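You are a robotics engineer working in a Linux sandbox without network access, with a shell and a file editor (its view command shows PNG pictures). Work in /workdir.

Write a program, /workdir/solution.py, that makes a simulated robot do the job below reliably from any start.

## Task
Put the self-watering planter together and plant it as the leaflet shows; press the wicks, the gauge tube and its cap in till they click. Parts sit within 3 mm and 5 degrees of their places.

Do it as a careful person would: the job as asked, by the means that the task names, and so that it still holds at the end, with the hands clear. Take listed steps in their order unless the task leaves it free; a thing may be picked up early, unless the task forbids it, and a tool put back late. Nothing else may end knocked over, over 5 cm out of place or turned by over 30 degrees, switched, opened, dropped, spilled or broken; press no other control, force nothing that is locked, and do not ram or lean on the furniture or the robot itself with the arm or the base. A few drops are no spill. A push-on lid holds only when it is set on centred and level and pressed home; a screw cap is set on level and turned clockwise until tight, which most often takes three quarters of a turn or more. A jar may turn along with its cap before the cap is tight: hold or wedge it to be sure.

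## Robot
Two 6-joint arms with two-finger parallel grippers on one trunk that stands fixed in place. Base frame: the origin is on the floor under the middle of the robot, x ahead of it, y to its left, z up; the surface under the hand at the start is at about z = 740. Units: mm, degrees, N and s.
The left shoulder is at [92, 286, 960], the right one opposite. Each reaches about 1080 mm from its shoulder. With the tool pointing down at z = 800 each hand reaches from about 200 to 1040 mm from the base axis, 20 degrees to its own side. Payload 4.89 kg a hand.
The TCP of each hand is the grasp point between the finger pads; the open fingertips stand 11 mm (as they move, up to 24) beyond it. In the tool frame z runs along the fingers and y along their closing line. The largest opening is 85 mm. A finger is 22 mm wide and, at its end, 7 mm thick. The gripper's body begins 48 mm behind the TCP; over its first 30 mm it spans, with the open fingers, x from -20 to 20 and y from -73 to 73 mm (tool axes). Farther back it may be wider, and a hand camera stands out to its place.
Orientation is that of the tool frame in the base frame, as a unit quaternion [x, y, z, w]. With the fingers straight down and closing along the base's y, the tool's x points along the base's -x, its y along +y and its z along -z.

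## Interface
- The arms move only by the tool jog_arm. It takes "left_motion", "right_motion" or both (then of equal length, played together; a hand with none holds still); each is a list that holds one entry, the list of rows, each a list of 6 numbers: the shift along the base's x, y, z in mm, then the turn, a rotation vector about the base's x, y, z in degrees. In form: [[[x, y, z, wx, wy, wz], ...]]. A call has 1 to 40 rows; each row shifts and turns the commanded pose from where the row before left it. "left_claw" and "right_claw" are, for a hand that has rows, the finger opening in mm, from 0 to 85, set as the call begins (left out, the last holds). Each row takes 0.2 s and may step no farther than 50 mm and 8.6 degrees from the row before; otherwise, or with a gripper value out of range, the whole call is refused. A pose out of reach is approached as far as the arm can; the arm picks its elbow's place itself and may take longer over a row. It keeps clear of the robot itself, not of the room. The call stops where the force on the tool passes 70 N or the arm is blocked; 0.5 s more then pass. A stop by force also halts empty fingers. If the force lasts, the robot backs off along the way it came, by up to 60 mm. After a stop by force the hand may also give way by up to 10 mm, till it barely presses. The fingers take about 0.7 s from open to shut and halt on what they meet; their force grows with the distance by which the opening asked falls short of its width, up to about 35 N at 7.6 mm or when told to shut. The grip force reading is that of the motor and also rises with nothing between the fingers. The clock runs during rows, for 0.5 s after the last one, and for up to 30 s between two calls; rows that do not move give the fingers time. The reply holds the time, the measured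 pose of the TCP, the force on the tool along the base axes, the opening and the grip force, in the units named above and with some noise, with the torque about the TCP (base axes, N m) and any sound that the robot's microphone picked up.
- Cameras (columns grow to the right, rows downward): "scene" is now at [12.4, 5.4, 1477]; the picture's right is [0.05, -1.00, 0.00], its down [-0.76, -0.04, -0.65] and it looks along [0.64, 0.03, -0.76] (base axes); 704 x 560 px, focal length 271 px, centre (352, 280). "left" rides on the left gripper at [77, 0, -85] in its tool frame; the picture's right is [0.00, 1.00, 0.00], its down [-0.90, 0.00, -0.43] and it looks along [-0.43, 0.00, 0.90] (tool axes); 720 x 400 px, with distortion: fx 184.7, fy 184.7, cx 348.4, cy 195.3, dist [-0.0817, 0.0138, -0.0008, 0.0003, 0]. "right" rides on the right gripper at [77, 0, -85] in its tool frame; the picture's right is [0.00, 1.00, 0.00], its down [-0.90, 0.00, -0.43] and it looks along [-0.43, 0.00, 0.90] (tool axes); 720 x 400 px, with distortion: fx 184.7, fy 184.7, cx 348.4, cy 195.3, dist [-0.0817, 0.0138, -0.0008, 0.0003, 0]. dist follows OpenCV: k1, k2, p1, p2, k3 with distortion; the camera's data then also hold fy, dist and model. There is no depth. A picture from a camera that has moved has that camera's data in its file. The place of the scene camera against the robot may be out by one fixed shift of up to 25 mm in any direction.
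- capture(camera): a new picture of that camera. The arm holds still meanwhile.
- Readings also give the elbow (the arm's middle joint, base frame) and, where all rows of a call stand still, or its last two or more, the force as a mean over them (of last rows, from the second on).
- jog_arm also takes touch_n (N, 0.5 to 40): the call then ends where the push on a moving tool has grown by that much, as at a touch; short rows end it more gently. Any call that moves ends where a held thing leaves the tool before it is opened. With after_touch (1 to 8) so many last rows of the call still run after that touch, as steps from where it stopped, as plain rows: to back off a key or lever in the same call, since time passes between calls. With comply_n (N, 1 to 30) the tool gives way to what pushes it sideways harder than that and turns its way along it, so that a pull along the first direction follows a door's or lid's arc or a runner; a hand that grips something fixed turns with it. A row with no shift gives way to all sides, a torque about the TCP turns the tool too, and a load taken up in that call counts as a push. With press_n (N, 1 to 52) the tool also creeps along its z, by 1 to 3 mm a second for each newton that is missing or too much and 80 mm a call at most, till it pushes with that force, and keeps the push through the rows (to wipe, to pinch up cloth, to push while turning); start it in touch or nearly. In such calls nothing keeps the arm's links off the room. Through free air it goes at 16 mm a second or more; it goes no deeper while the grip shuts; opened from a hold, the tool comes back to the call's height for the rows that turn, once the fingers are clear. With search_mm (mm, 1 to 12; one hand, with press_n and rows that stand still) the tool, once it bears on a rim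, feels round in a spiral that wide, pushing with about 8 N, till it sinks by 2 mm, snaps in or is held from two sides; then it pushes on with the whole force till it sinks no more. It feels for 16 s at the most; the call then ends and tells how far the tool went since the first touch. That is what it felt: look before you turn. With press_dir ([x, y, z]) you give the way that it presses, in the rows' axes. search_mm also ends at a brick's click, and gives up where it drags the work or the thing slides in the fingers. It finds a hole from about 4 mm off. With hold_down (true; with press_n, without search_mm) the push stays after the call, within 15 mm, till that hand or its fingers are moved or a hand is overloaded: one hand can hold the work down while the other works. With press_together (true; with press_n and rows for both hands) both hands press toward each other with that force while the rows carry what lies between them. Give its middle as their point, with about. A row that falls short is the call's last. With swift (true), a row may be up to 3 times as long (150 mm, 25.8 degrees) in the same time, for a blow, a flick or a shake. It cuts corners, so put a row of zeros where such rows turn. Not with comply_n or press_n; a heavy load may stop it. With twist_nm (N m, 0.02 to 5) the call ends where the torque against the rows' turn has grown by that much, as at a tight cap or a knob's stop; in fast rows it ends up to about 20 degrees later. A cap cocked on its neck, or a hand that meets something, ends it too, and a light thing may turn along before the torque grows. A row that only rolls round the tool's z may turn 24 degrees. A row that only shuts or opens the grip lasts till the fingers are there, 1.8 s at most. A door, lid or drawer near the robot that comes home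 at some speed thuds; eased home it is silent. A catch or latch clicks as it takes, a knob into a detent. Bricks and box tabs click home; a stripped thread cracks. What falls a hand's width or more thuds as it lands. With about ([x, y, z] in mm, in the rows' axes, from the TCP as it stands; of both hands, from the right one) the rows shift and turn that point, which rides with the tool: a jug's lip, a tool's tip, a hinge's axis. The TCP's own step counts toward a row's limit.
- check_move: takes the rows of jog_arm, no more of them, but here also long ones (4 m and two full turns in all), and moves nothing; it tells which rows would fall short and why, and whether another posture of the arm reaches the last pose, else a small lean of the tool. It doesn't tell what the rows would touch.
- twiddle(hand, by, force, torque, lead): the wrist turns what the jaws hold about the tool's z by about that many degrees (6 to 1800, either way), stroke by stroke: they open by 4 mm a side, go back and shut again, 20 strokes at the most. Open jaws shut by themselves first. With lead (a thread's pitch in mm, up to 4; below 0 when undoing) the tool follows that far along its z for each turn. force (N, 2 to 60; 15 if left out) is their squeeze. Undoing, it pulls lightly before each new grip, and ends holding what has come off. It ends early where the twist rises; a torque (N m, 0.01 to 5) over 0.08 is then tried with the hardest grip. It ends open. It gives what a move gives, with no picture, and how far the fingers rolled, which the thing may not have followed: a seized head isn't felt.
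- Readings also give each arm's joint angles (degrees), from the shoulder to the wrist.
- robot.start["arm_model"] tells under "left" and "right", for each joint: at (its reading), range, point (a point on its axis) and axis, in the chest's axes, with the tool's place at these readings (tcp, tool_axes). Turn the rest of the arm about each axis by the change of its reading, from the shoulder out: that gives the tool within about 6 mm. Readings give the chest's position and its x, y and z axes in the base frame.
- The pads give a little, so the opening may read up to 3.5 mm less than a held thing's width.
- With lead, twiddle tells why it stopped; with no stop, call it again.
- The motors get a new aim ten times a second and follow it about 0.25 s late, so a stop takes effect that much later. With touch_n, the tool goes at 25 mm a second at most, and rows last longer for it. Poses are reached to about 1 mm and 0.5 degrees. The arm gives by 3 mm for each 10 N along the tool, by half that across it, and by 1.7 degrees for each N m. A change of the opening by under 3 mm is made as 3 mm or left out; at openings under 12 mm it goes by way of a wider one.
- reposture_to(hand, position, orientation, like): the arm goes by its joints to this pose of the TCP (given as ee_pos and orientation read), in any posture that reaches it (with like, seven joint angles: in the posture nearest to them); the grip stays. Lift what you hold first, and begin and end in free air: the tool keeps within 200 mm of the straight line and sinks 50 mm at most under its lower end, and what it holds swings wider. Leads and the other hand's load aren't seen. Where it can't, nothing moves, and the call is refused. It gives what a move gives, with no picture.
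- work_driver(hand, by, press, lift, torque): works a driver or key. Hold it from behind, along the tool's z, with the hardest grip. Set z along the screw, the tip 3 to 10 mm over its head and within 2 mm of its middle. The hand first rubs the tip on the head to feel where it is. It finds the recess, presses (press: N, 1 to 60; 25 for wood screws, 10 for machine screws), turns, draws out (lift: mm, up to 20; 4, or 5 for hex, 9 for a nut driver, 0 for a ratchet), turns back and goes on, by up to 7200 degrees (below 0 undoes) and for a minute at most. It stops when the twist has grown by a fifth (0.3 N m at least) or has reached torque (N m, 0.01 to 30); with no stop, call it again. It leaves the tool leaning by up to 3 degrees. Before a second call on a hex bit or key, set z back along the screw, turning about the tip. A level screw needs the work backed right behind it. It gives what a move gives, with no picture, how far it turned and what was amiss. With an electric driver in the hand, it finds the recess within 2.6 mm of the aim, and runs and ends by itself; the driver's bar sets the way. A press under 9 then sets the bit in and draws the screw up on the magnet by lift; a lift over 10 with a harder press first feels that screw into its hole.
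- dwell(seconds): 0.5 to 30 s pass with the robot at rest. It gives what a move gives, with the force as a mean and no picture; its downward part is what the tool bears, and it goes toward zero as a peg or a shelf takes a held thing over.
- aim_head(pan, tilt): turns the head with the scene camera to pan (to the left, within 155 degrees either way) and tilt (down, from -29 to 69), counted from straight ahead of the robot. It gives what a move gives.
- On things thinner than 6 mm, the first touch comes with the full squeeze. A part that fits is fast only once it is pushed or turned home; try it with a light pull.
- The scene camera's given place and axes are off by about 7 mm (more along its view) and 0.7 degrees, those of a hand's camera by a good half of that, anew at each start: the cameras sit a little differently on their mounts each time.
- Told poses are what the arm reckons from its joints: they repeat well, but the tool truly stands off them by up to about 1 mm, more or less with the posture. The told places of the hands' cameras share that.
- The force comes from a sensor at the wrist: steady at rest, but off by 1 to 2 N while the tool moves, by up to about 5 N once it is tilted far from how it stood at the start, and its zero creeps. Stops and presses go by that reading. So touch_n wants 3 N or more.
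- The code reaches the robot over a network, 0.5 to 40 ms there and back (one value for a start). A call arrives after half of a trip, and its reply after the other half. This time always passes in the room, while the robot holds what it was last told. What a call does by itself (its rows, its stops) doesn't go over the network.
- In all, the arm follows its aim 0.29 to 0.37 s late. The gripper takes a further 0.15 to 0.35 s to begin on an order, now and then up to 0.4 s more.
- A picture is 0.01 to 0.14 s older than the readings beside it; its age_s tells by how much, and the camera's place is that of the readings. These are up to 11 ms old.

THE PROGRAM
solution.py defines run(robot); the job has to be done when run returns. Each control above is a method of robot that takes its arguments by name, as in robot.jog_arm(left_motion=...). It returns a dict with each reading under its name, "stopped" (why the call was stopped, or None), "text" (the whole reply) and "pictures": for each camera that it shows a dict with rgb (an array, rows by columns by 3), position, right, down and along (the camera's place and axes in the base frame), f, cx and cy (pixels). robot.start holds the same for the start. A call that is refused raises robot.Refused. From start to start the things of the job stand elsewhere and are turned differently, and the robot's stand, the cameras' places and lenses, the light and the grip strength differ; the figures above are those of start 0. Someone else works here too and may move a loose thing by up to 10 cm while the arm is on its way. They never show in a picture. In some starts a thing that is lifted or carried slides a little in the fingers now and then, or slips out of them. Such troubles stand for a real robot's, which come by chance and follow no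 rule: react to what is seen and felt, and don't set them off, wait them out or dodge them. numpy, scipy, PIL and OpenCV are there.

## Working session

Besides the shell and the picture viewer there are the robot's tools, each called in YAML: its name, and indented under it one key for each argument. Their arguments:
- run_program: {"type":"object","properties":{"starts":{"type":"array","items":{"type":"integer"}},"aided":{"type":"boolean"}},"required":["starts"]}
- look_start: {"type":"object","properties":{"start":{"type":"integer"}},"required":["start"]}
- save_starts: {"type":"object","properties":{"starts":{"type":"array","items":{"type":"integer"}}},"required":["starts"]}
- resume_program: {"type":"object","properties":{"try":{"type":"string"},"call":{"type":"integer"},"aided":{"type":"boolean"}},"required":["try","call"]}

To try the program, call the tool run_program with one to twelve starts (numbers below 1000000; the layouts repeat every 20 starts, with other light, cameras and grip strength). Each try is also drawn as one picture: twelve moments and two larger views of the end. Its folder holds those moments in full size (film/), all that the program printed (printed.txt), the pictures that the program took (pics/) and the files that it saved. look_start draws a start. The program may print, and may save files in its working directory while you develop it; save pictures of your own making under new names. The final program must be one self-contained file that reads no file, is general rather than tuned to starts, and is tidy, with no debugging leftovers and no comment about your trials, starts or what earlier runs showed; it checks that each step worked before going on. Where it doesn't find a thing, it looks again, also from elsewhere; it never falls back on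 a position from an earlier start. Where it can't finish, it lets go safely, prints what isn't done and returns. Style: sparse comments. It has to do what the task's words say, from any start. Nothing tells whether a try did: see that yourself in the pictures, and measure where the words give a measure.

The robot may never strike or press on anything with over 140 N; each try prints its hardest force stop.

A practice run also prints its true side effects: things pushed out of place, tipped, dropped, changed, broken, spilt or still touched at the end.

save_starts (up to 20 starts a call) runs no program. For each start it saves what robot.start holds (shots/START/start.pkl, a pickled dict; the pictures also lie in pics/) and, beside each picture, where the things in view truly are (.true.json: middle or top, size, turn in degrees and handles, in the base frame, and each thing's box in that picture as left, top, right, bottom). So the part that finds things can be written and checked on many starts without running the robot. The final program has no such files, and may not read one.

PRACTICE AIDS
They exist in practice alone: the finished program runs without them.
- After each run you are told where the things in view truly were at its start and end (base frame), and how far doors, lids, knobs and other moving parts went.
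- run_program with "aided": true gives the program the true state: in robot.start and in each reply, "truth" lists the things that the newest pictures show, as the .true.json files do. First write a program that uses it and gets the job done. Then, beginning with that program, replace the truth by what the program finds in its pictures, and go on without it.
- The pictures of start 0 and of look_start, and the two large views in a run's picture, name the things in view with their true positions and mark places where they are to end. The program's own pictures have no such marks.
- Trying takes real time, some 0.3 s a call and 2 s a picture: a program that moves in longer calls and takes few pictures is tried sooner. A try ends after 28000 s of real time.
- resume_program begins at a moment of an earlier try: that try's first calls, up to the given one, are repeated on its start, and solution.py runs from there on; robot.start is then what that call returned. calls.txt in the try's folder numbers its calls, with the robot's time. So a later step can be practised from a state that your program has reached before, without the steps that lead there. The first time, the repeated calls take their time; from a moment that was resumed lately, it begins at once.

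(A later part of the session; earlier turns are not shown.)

```bash
cd /workdir && cat src/h_worker.py src/i_job.py
```

```text
# ---------------------------------------------------------------- looking, taking, setting down

SURVEY = [(470, 330, 1000, 0, 0), (670, 330, 1000, 0, 0), (860, 380, 1000, 0, 0), (770, 70, 1000, 0, 0),
          (620, 100, 980, -90, 0), (560, 60, 960, 0, -25), (560, 90, 980, 90, 0), (470, 60, 980, 0, 0)]
# A root ball is best taken from the side, under leaves that stand out beyond it.
UNDER_LEAVES = [Grip(43, low, 3, 20, claw=43.8, tilts=(tilt,), cost=cost, gentle=True, drop=41 - low)
                for tilt, low, cost in ((45, 25.5, 0), (34, 26, 8), (-45, 25.5, 8), (-34, 26, 14))]
SLIM = [Grip(43, 41, 6, 20, claw=43.8, tilts=(0,), gentle=True),
        Grip(43, 37, 6, 20, claw=43.8, tilts=(14, -14, 24, -24), cost=2, gentle=True, drop=4)] + UNDER_LEAVES
BUSHY = [Grip(47, 41, 6, 16, claw=47.6, tilts=(0,), cost=32, gentle=True)] + UNDER_LEAVES
ROOT_GRIPS = dict(zip(PLANTS, (SLIM, BUSHY, SLIM, BUSHY)))
GRIPS = {
    WICK: [Grip(12, 17.5, 12, 14)], TUBE: [Grip(22.6, 90, 14, 16)], FLOAT: [Grip(11.4, 99, 5, 16)],
    CAP: [Grip(30.6, 3, 6, 14)], BASKET: [Grip(58.6, 35, 5, 14, claw=54)],
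    DECK: [Grip(20.6, 1.2, 4, 18, at=(-27, ROW), yaws=(90, -90), tilts=(0,))],
    **{kind: [Grip(4, 35, 4.5, 14)] for kind in LABELS.values()},
    LYING_WICK: [Grip(12, 1.5, 5, 12, at=(-17, 0), tilts=(0,))],
    LYING_FLOAT: [Grip(15.4, 1.5, 6, 14, at=(-32, 0), tilts=(0,))],
    LYING_BASKET: [Grip(48, 14, 9, 24, claw=43, at=(-11, 0), yaws=(yaw,), tilts=(tilt,))
                   for yaw, tilt in ((0, 14), (180, -14))],
    UPTURNED_BASKET: [Grip(47, 23, 6, 24, claw=42, tilts=(45, -45))],
    LYING_SEEDLING: [Grip(43, 15, 2, 20, claw=43.8, at=(-17, 0), yaws=(yaw,), tilts=(40 * way, 25 * way), gentle=True)
                     for yaw, way in ((0, -1), (180, 1))],
    **{kind: [Grip(56, 1.0, 2, 12, at=(4, 0), tilts=(0,))] for kind in FLAT_LABELS}}
# Grips that only serve to move what lies far out or hemmed in to a free spot.
FETCHES = {
    LYING_WICK: [Grip(38, 1.2, 2, 10, yaws=(90, -90))] + [
        Grip(width, 1.2, 2, 10, at=(x, 0), yaws=(way * askew, way * askew + 180), cost=askew / 7 + abs(x) / 8)
        for askew, width in ((0, 12), (15, 22), (30, 30), (45, 35), (75, 40)) for way in (1, -1)
        for x in ((0, 14, -14) if askew < 20 else (0,))],
    LYING_FLOAT: [Grip(width, 1.5, 4, 10, at=(x, 0)) for width, x in ((15.4, -36), (4.6, 8), (11.4, 42))],
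    LYING_BASKET: [Grip(48, 14, 9, 18, claw=43, at=(-11, 0))],
    UPTURNED_BASKET: [Grip(46, 30, 6, 16, claw=41)],
    LYING_SEEDLING: [Grip(43, 10, 6, 14, claw=43.8, at=(-18, 0), tilts=LEANING[:5], gentle=True)],
    **{kind: [Grip(56, 1.0, 2, 10, at=(8, 0)), Grip(44, 1.0, 2, 10, yaws=(90, -90))]
       + [Grip(28, 1.0, 2, 10, at=(8, y), yaws=(90, -90)) for y in (21, -21)] for kind in FLAT_LABELS}}


def usual_grips(kind, colour):
    return ROOT_GRIPS[colour] if kind is SEEDLING else GRIPS[kind]


class Worker:
    def __init__(self, robot):
        self.hands = [Hand(robot, "left"), Hand(robot, "right")]
        self.scene = Scene()
        self.planner = Planner(self.scene, self.hands)

    def survey(self):
        views = []
        for attempt in range(3):
            for hand in self.hands:
                other = self.planner.other(hand)
                other.go(other.home, 45, still=0)
                shots = []
                for x, y, z, yaw, lean in SURVEY:
                    place = [x - 35 * attempt, hand.sign * (y + 25 * attempt), z]
                    hand.go(tool_pose(place, hand.sign * yaw, [0, lean, 0]), 45, claw=85, still=3)
                    shots.append((hand.picture(), hand.pose))
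                pictures = [picture for picture, _ in shots]
                hand.mount, hand.white = find_mount(pictures)[0], table_colour(pictures)
                views += [hand.view(*shot) for shot in shots]
            missing = self.scene.read(views)
            if not missing:
                return
        raise Trouble("not found: " + ", ".join(missing))

    def travel(self, hand, goal, claw=None):
        other = self.planner.other(hand)
        if other.load is None and np.linalg.norm(other.pose.p - other.home.p) > 5:
            other.jog(self.planner.way(other, other.home, 45), still=0)
        if claw is not None:
            hand.claw = claw
        hand.jog(self.planner.way(hand, goal, 30 if hand.load else 45), claw, still=3)

    def views_of(self, place, hand):
        """Pictures of the table round a place, from three sides."""
        outward = unit((place - [60, 420 * hand.sign, 0]) * [1, 1, 0])
        yaw = np.degrees(np.arctan2(outward[1], outward[0]))
        views = []
        for ahead, aside in ((-30, 0), (40, 80), (40, -80)):
            for back in range(0, 300, 30):
                spot = place + outward * (ahead - back) + np.cross(UP, outward) * aside
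                pose = tool_pose([spot[0], spot[1], TABLE + (290 if hand.load else 200)], yaw)
                if self.planner.room(hand, pose, 85, enough=25) > 20:
                    self.travel(hand, pose, None if hand.load else 85)
                    views.append(hand.look())
                    break
        return views

    def find_again(self, thing):
        """Looks for a thing that is not where it was, however it may lie now."""
        hand = max(self.hands, key=lambda h: (h.load is not None, h.sign * thing.pose.p[1]))
        centre, views = thing.pose.p * [1, 1, 0], []
        skip = [t for t in self.scene.things if t is hand.load or t is thing or t.root is thing]
        for offset in ((0, 0, 0), (-120, 0, 0), (60, 150, 0), (60, -150, 0), (-150, 200, 0), (-150, -200, 0)):
            views += self.views_of(centre + offset, hand)
            reach = thing.kind.radius + 210 + np.linalg.norm(offset) / 2
            found = views and self.scene.recognise(thing, Plan(views, centre[:2] - reach, centre[:2] + reach), skip)
            if found:
                thing.kind, pose, thing.on = found
                if thing.kind in (TROUGH, LYING_WICK) and abs(wrap(pose.yaw - thing.pose.yaw)) > 90:
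                    pose = half_turn(pose)
                note("found again", thing, thing.kind.upright.rests.index(thing.kind), thing.on, pose.p, thing.pose.p, wrap(pose.yaw - thing.pose.yaw), pose.tilt)  #DBG
                thing.lost, thing.loose = False, True
                return self.scene.shift(thing, pose)
        raise Trouble(f"the {thing} is not to be found")

    def undisturbed(self, view, target, checked):
        """Whether the other things in a picture stand where they did; looks for those that don't."""
        gone = [t for t in self.scene.things if t.on is None and t is not target.root and t not in checked
                and t.kind is not LEAFLET and self.scene.presence(t, view) < 0.12]
        for thing in gone:
            note("gone", thing, thing.pose.p)  #DBG
            checked.append(thing)
            with suppress(Trouble):
                self.find_again(thing)
        return not gone

    def sight(self, thing, view, checked):
        """Corrects the poses of a thing and of what it rests on; False if one had to be searched for."""
        standing = [t for t in self.scene.things if not t.lost and all(t is not hand.load for hand in self.hands)]
        for body in [thing.root] + [thing] * (thing.loose and thing.on is not None):
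            view.screens = [t for t in standing if t is not body and t is not body.on]
            firm = np.maximum(body.kind.stiffness, [3, 3, 1e6, 1e8, 1e8, 3 * np.radians(body.kind.radius) ** 2])
            pose, quality = fit(body.kind.edges, body.pose, [view], firm)
            note("  see", body, "q", quality, "by", pose.p - body.pose.p, wrap(pose.yaw - body.pose.yaw))  #DBG
            if quality > 0.25 and apart(pose, body.pose) < 9:
                self.scene.shift(body, pose)
            elif body not in checked:
                checked.append(body)
                self.find_again(body)
                return False
        if thing.kind is DECK and thing.fitted:
            view.screens.remove(thing)
            pose, quality = fit(DECK_SLOTS, thing.pose, [view], (3, 3, 1e6, 1e8, 1e8, 1e8), (2.5, 2))
            note("~ slots", quality, thing.root.pose.inv()(pose.p))  #DBG
            if quality > 0.4 and apart(pose, thing.root.pose) < 2.2:
                self.scene.shift(thing, pose)
        view.screens = []
        return True

    def tell_ends(self, wick):
        """Finds the tapered end of a lying wick, with the camera close over its middle."""
        evidence, checked = 0.0, []
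        for attempt in range(6):
            options = [o for hand in self.hands for o in self.planner.overhead(hand, wick.pose.p, 45, 30, attempt * 10)]
            if not options:
                return False
            _, hand, tool = min(options, key=lambda o: o[0])
            for pose in (tool.at_height(wick.pose.p[2] + 145), tool):
                self.travel(hand, pose, 30)
                view = hand.look()
                if not (self.sight(wick, view, checked) and self.undisturbed(view, wick, checked)):
                    break
            else:
                evidence += taper(wick.pose, view)
                note("  taper", evidence, tool.p[2] - TABLE)  #DBG
                if abs(evidence) > 0.7:
                    wick.pose = wick.pose if evidence > 0 else half_turn(wick.pose)
                    return True
        return False

    def take(self, thing, goal=None, grips=None):
        """Picks a thing up and returns the hand that holds it."""
        checked, tried, kind = [], [], thing.kind
        for _ in range(4):
            if thing.kind is not kind:
                raise Trouble(f"the {thing} lies otherwise than it did")
            score, hand, grip, thing.pose, tool = self.planner.grasp(
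                thing, grips or usual_grips(kind, thing.colour), goal if kind is kind.upright else None, tried=tried)
            note("take", thing, thing.pose.p, hand.side, "score", score, "yaw", lean_and_yaw(thing.pose * tool))  #DBG
            if score < -40:
                raise Trouble(f"no way to take the {thing}")
            back = min(thing.kind.height - grip.low + 14, 55 if tool.z[2] > -0.99 else 99)
            self.travel(hand, (thing.pose * tool).backed(max(back + 10, 90)), grip.width + grip.spare)
            view = hand.look()
            if not (self.sight(thing, view, checked) and self.undisturbed(view, thing, checked)):
                continue
            hand.go((thing.pose * tool).backed(back), 12, still=3)
            if not self.sight(thing, hand.look(), checked):
                continue
            if not hand.go(thing.pose * tool, 4, touch_n=7):
                hold = hand.pose.inv() * thing.pose
                if self.close(hand, grip):
                    hand.load, hand.hold, hand.manner, thing.on = thing, hold, grip, None
                    hand.lift(20, 5, still=0)
                    hand.lift(65, 15)
                    return hand
                hand.grip(grip.width + grip.spare)
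            tried.append(hand.pose.R[:, 1])
            checked = [t for t in checked if t is not thing]
            hand.go(hand.pose.backed(85), 10)
        thing.lost = thing.loose
        thing.mistaken.append(kind)
        raise Trouble(f"could not take the {thing}")

    def close(self, hand, grip):
        """Shuts the fingers; tells whether the thing is between them."""
        if grip.gentle:
            return hand.cradle(grip.claw)
        hand.grip(grip.claw)
        note("  gap", hand.gap, "force", hand.force)  #DBG
        if grip in FETCHES[LYING_WICK]:
            return 8 < hand.gap < 43
        return max(grip.width - 5, grip.claw + 1.2) < hand.gap < grip.width + 3

    def inspect(self, hand, view):
        """Measures how the held thing sits in the fingers; it may have turned about their closing line."""
        thing = hand.load
        firm = np.array([1, 3, 1, 30, 0.3, 1e8 if thing.kind.stiffness is ROUND else 30])
        if abs(hand.hold.R[1, 0]) > 0.7:
            firm = firm[[1, 0, 2, 4, 3, 5]]
        slides = [Pose()]
        if thing.kind is DECK:
            slides += [Pose([0, 0, out], spin([0, turn, 0])) for out in (0, 3) for turn in range(-15, 16, 3)]
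        pose, quality = max((fit(thing.kind.edges, hand.pose * slide * hand.hold, [view], firm, (8, 5, 3, 2, 2))
                             for slide in slides), key=lambda f: f[1])
        change = hand.hold.inv() * hand.pose.inv() * pose  #DBG
        note("  held", thing, "q", quality, change.p, turn_between(Pose(), change), "gap", hand.gap)  #DBG
        if quality > (0.35 if thing.kind is DECK else 0.6) and thing.kind not in (SEEDLING, TUBE):
            hand.hold = hand.pose.inv() * pose

    def bring(self, hand, base, place):
        """Carries the held thing over its place on the base, measuring both on the way down."""
        thing, entry, checked = hand.load, SEATS[hand.load.kind].entry, []
        for _ in range(4):
            _, goal = self.planner.placing(hand, thing, hand.manner, hand.hold, base.pose * place)
            note("bring", thing, "score", _, lean_and_yaw(goal * hand.hold.inv()))  #DBG
            place, tool = base.pose.inv() * goal, goal * hand.hold.inv()
            aside = tool.R @ [-60 if thing.kind is DECK else -30, 10, 0] * [1, 1, 0]
            hovers = [tool.raised(entry + up).moved(aside * share) for up in (75, 55, 35) for share in (1, 0)]
            cargo = hand.hold(thing.kind.cloud)
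            self.travel(hand, max(hovers, key=lambda p: min(self.planner.room(hand, p, None, [thing], cargo), 8)))
            for rise in (entry + 75, entry + 30, entry + 9)[thing.kind is not DECK:]:
                view = hand.look()
                self.inspect(hand, view)
                view.hide(hand.pose(hand.hold(thing.kind.cloud)))
                if not self.sight(base, view, checked):
                    break
                tool = (base.pose * place * hand.hold.inv()).raised(rise)
                over = glide(hand.sign, hand.pose, tool.at_height(hand.pose.p[2] - 5), 10)
                hand.jog(over + glide(hand.sign, over[-1], tool.at_height(min(tool.p[2], over[-1].p[2])), 8), still=3)
            else:
                return base.pose * place
        raise Trouble(f"could not bring the {thing} to the {base}")

    def lower(self, hand, goal):
        """Lowers the held thing into its seat, feeling round while it catches too high.
        What has slid in the fingers is off across their closing line, the more so the longer it hangs."""
        kind, grip = hand.load.kind, hand.manner
        seat, lever = SEATS[kind], grip.low + grip.bite
        goal, closing = goal.raised(grip.drop), (goal * hand.hold.inv()).R[:, 1]
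        grid = sorted(((1.4 * (i + j % 2 / 2), 1.2 * j) for i in range(-8, 9) for j in range(-2, 3)),
                      key=lambda g: np.hypot(g[0] / (1 + lever / 45), g[1]))
        hand.clicked, start = False, seat.entry - grip.drop + 6
        for x, y in grid[:1] + grid[:19 if kind is DECK else 36]:
            lean = closing * np.degrees(x * lever / (lever ** 2 + 40 ** 2))
            target = goal.moved(np.cross(UP, closing) * x + closing * y).turned(lean) * hand.hold.inv()
            hand.go(target.raised(start), 3)
            note("  over", (hand.pose * hand.hold).p - goal.p, turn_between(goal, hand.pose * hand.hold), hand.force)  #DBG
            hand.go(target.raised(-1.5), 1.0, touch_n=4)
            height = hand.pose.p[2] - target.p[2]
            note("  lower", (hand.pose * hand.hold).p - goal.p, turn_between(goal, hand.pose * hand.hold)[2], hand.force)  #DBG
            if height < seat.play:
                return
            start = start if kind is DECK else height + 4
            hand.lift(start - height + 1, 2, still=0)
        raise Trouble(f"the {hand.load} does not go in")

    def press(self, hand, floor):
        """Pushes straight down till it clicks, the tool going no lower than floor."""
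        aim = hand.pose.p[2]
        while not hand.clicked and hand.force[2] < 55 and hand.pose.p[2] > floor:
            hand.lift(-2, 1.0)
            aim -= 2
        note("  press", hand.clicked, hand.pose.p[2] - floor, hand.force)  #DBG
        hand.lift(hand.pose.p[2] - aim, 2.0)
        return hand.clicked

    def push_home(self, hand, thing):
        """Presses on the top of a thing with the fingertips."""
        gap = 0 if thing.kind is WICK else 7
        _, hand, _, pose, tool = self.planner.grasp(thing, [Grip(gap, thing.kind.height, 0, 0)], hands=[hand])
        self.travel(hand, (pose * tool).raised(50), gap)
        hand.go((pose * tool).raised(12), 8, still=3)
        hand.clicked = False
        hand.go((pose * tool).raised(-3), 1.0, touch_n=4)
        note("push", (pose * tool).inv()(hand.pose.p), hand.force)  #DBG
        clicked = self.press(hand, (pose * tool).p[2] - 4)
        hand.lift(60, 10)
        return clicked

    def seated(self, hand, thing):
        """Whether a part shows in its place, from where the hand is or else from straight above."""
        shades, *spots = SEATS[thing.kind].badge
        top = thing.pose([0, 0, thing.kind.height])
        above = sorted(self.planner.overhead(hand, top, 70, hand.claw), key=lambda o: o[0])
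        for tool in [None] * (thing.kind is not SEEDLING) + [option[2] for option in above[::4]]:
            if tool:
                self.travel(hand, tool)
            view = hand.look()
            share = max(showing([view], thing.pose(points), shades) for points in spots)
            note("~ badge" if share > 0.6 else "badge", share)  #DBG
            if share > 0.4:
                return True
        return False

    def set_down(self, hand):
        """Puts the held thing on a free spot of the table; the deck goes back to where it was."""
        thing = hand.load
        spot = thing.pose if thing.kind is DECK else self.planner.free_spot(hand, thing)
        tool = spot * hand.hold.inv()
        self.travel(hand, tool.raised(85))
        if not hand.go(tool.raised(10), 5, touch_n=6):
            hand.load = None
            hand.go(tool, 1.0, touch_n=3)
        thing.pose, thing.on, thing.loose = spot, None, True
        self.release(hand)

    def release(self, hand):
        hand.load = None
        hand.grip(hand.gap + (11 if hand.manner.gentle else 8))
        hand.go(hand.pose.backed(20), 4, still=0)
        hand.lift(50, 15, still=3)


# ---------------------------------------------------------------- the job

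class Job(Worker):
    def hand_over(self, giver):
        """Passes a thing that was picked up lying to the other hand, which takes it by its top."""
        thing, taker = giver.load, self.planner.other(giver)
        grip, reach = GRIPS[thing.kind][0], giver.hold.R[2]
        across, tilt = unit(reach * [1, 1, 0]), max(np.degrees(np.arcsin(reach[2])), 0)
        along = spin([giver.sign * tilt, 0, 0]) @ unit([0, -giver.sign, 1])
        down = np.cross(along, [-giver.sign, 0, 0])
        meeting = np.c_[down, np.cross(along, down), along] @ np.array([across, np.cross(UP, across), UP])
        thing.pose = Pose([540, 0, 1005] - along * (grip.low + 3), meeting)
        self.travel(giver, thing.pose * giver.hold.inv())
        self.inspect(giver, giver.look())
        thing.pose = giver.pose * giver.hold
        yaws = [np.degrees(np.arctan2(across[1], across[0])) + 180] if thing.kind.stiffness is ROUND else grip.yaws
        tool = min((grip.tool(yaw, -tilt) for yaw in yaws), key=lambda t: abs(Posture(taker.sign, thing.pose * t).roll))
        taker.go((thing.pose * tool).backed(150), 40, claw=grip.width + 18, still=0)
        for back in (60, 28):
            taker.go((thing.pose * tool).backed(back), 15, still=3)
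            pose, quality = fit(thing.kind.edges, thing.pose, [taker.look()], (0.5, 0.5, 0.5, 1e8, 1e8, 1e8))
            note("  meet", quality, thing.pose.inv()(pose.p))  #DBG
            if quality > 0.3 and np.linalg.norm(pose.p - thing.pose.p) < 6:
                thing.pose = pose
        giver.jog([])
        if taker.go(thing.pose * tool, 3, touch_n=6) or not self.close(taker, grip):
            taker.grip(grip.width + 18)
            taker.go(taker.pose.backed(150), 15)
            raise Trouble(f"the {thing} could not be passed on")
        taker.load, taker.hold, taker.manner, giver.load = thing, taker.pose.inv() * thing.pose, grip, None
        giver.grip(giver.gap + 18)
        giver.go(giver.pose.backed(40), 6, still=0)
        giver.go(giver.pose.backed(110), 30, still=0)
        giver.go(giver.home, 45, still=0)
        return taker

    def pick_up(self, thing, goal):
        """Takes a thing; from then on it counts as upright, unless it lies so that it can only be fetched."""
        handy = thing.pose.tilt < 6 and (thing.kind is not LYING_WICK or self.tell_ends(thing))
        if thing.kind in FETCHES and not (handy and self.planner.grasp(thing, GRIPS[thing.kind])[0] > 2):
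            return self.take(thing, grips=FETCHES[thing.kind])
        hand = self.take(thing, goal)
        thing.kind, hand.hold = thing.kind.upright, hand.hold * thing.kind.rest
        return hand

    def put(self, hand, station):
        """Sets the held thing into its seat, lets go, and checks that it is there."""
        thing, seat = hand.load, SEATS[hand.load.kind]
        base = self.scene.one(seat.base)
        goal = self.bring(hand, base, seat.at(station))
        clicked = not seat.snaps
        try:
            self.lower(hand, goal)
            clicked = clicked or self.press(hand, (goal * hand.hold.inv()).p[2] - 2.5)
        except Trouble:
            if hand.load:
                raise
        thing.pose, thing.on, thing.lost, thing.loose = goal.raised(-seat.drop), base, False, False
        self.release(hand)
        if seat.badge and not self.seated(hand, thing):
            thing.lost = True
            raise Trouble(f"the {thing} is not in its place")
        if not (clicked or self.push_home(hand, thing)):
            if thing.kind is WICK:
                self.lay_down(self.take(thing))
            raise Trouble(f"the {thing} did not click")
        thing.fitted = True

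    def lay_down(self, hand):
        """Tips a held wick over on the table, so that its ends can be told apart anew."""
        wick, hand.hold = hand.load, hand.hold * tipped(35, 0, -3)
        self.set_down(hand)
        wick.lost = True

    def fit_part(self, kind, station, colour=""):
        for _ in range(4):
            hand = next((hand for hand in self.hands if hand.load), None)
            if hand is None:
                spare = [t for t in self.scene.things if t.kind.upright is kind and t.colour == colour and not t.fitted]
                goal = self.scene.one(SEATS[kind].base).pose * SEATS[kind].at(station)
                hand = self.pick_up(min(spare, key=lambda t: (t.lost, t.kind is not kind)), goal)
            thing = hand.load
            if hand.manner in usual_grips(kind, colour):
                return self.put(hand, station)
            if thing.kind is kind and kind is not SEEDLING:
                return self.put(self.hand_over(hand), station)
            self.set_down(hand)
            self.find_again(thing)
        raise Trouble(f"could not get hold of the {thing}")

    def clear(self):
        """Brings the hands up into free air."""
        for hand in self.hands:
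            if hand.pose.p[2] < TABLE + 200:
                if hand.load is None:
                    hand.grip(hand.gap + 6)
                hand.lift(min(TABLE + 200 - hand.pose.p[2], 110), 8)

    def recover(self):
        self.clear()
        for thing in self.scene.things:
            if thing.lost:
                self.find_again(thing)

    def leave(self):
        """Sets down what is still held and takes the hands away."""
        with suppress(Trouble):
            self.clear()
        for hand in self.hands:
            with suppress(Trouble):
                if hand.load:
                    self.set_down(hand)
            with suppress(Trouble):
                hand.jog(self.planner.way(hand, hand.home, 45))

    def steps(self):
        rows = list(zip(PLANTS, STATIONS))
        return [("survey", self.survey, ()),
                *((f"wick {i + 1}", self.fit_part, (WICK, x)) for i, x in enumerate(STATIONS)),
                ("deck", self.fit_part, (DECK, 0)),
                ("tube", self.fit_part, (TUBE, GAUGE)),
                ("float", self.fit_part, (FLOAT, GAUGE)),
                ("cap", self.fit_part, (CAP, GAUGE)),
                *((f"basket {i + 1}", self.fit_part, (BASKET, x)) for i, x in enumerate(STATIONS)),
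                *((f"{c} seedling", self.fit_part, (SEEDLING, x, c)) for c, x in rows),
                *((f"{c} label", self.fit_part, (LABELS[c], x, c)) for c, x in rows)]

    def carry_out(self, step, arguments):
        for attempt in range(8):
            try:
                if attempt:
                    self.recover()
                step(*arguments)
                return True
            except Trouble as trouble:
                print(f"Trouble: {trouble}.")
                note("TROUBLE", trouble)  #DBG
                if "to be found" in str(trouble):  #DBG
                    break  #DBG
        return False


def run(robot):
    job = Job(robot)
    steps = job.steps()
    steps = resume(job, steps)  #DBG
    for index, (_, step, arguments) in enumerate(steps):
        checkpoint(job, _)  #DBG
        if not job.carry_out(step, arguments):
            print("Not done:", ", ".join(name for name, _, _ in steps[index:]))
            break
    checkpoint(job, "end")  #DBG
    job.leave()
```

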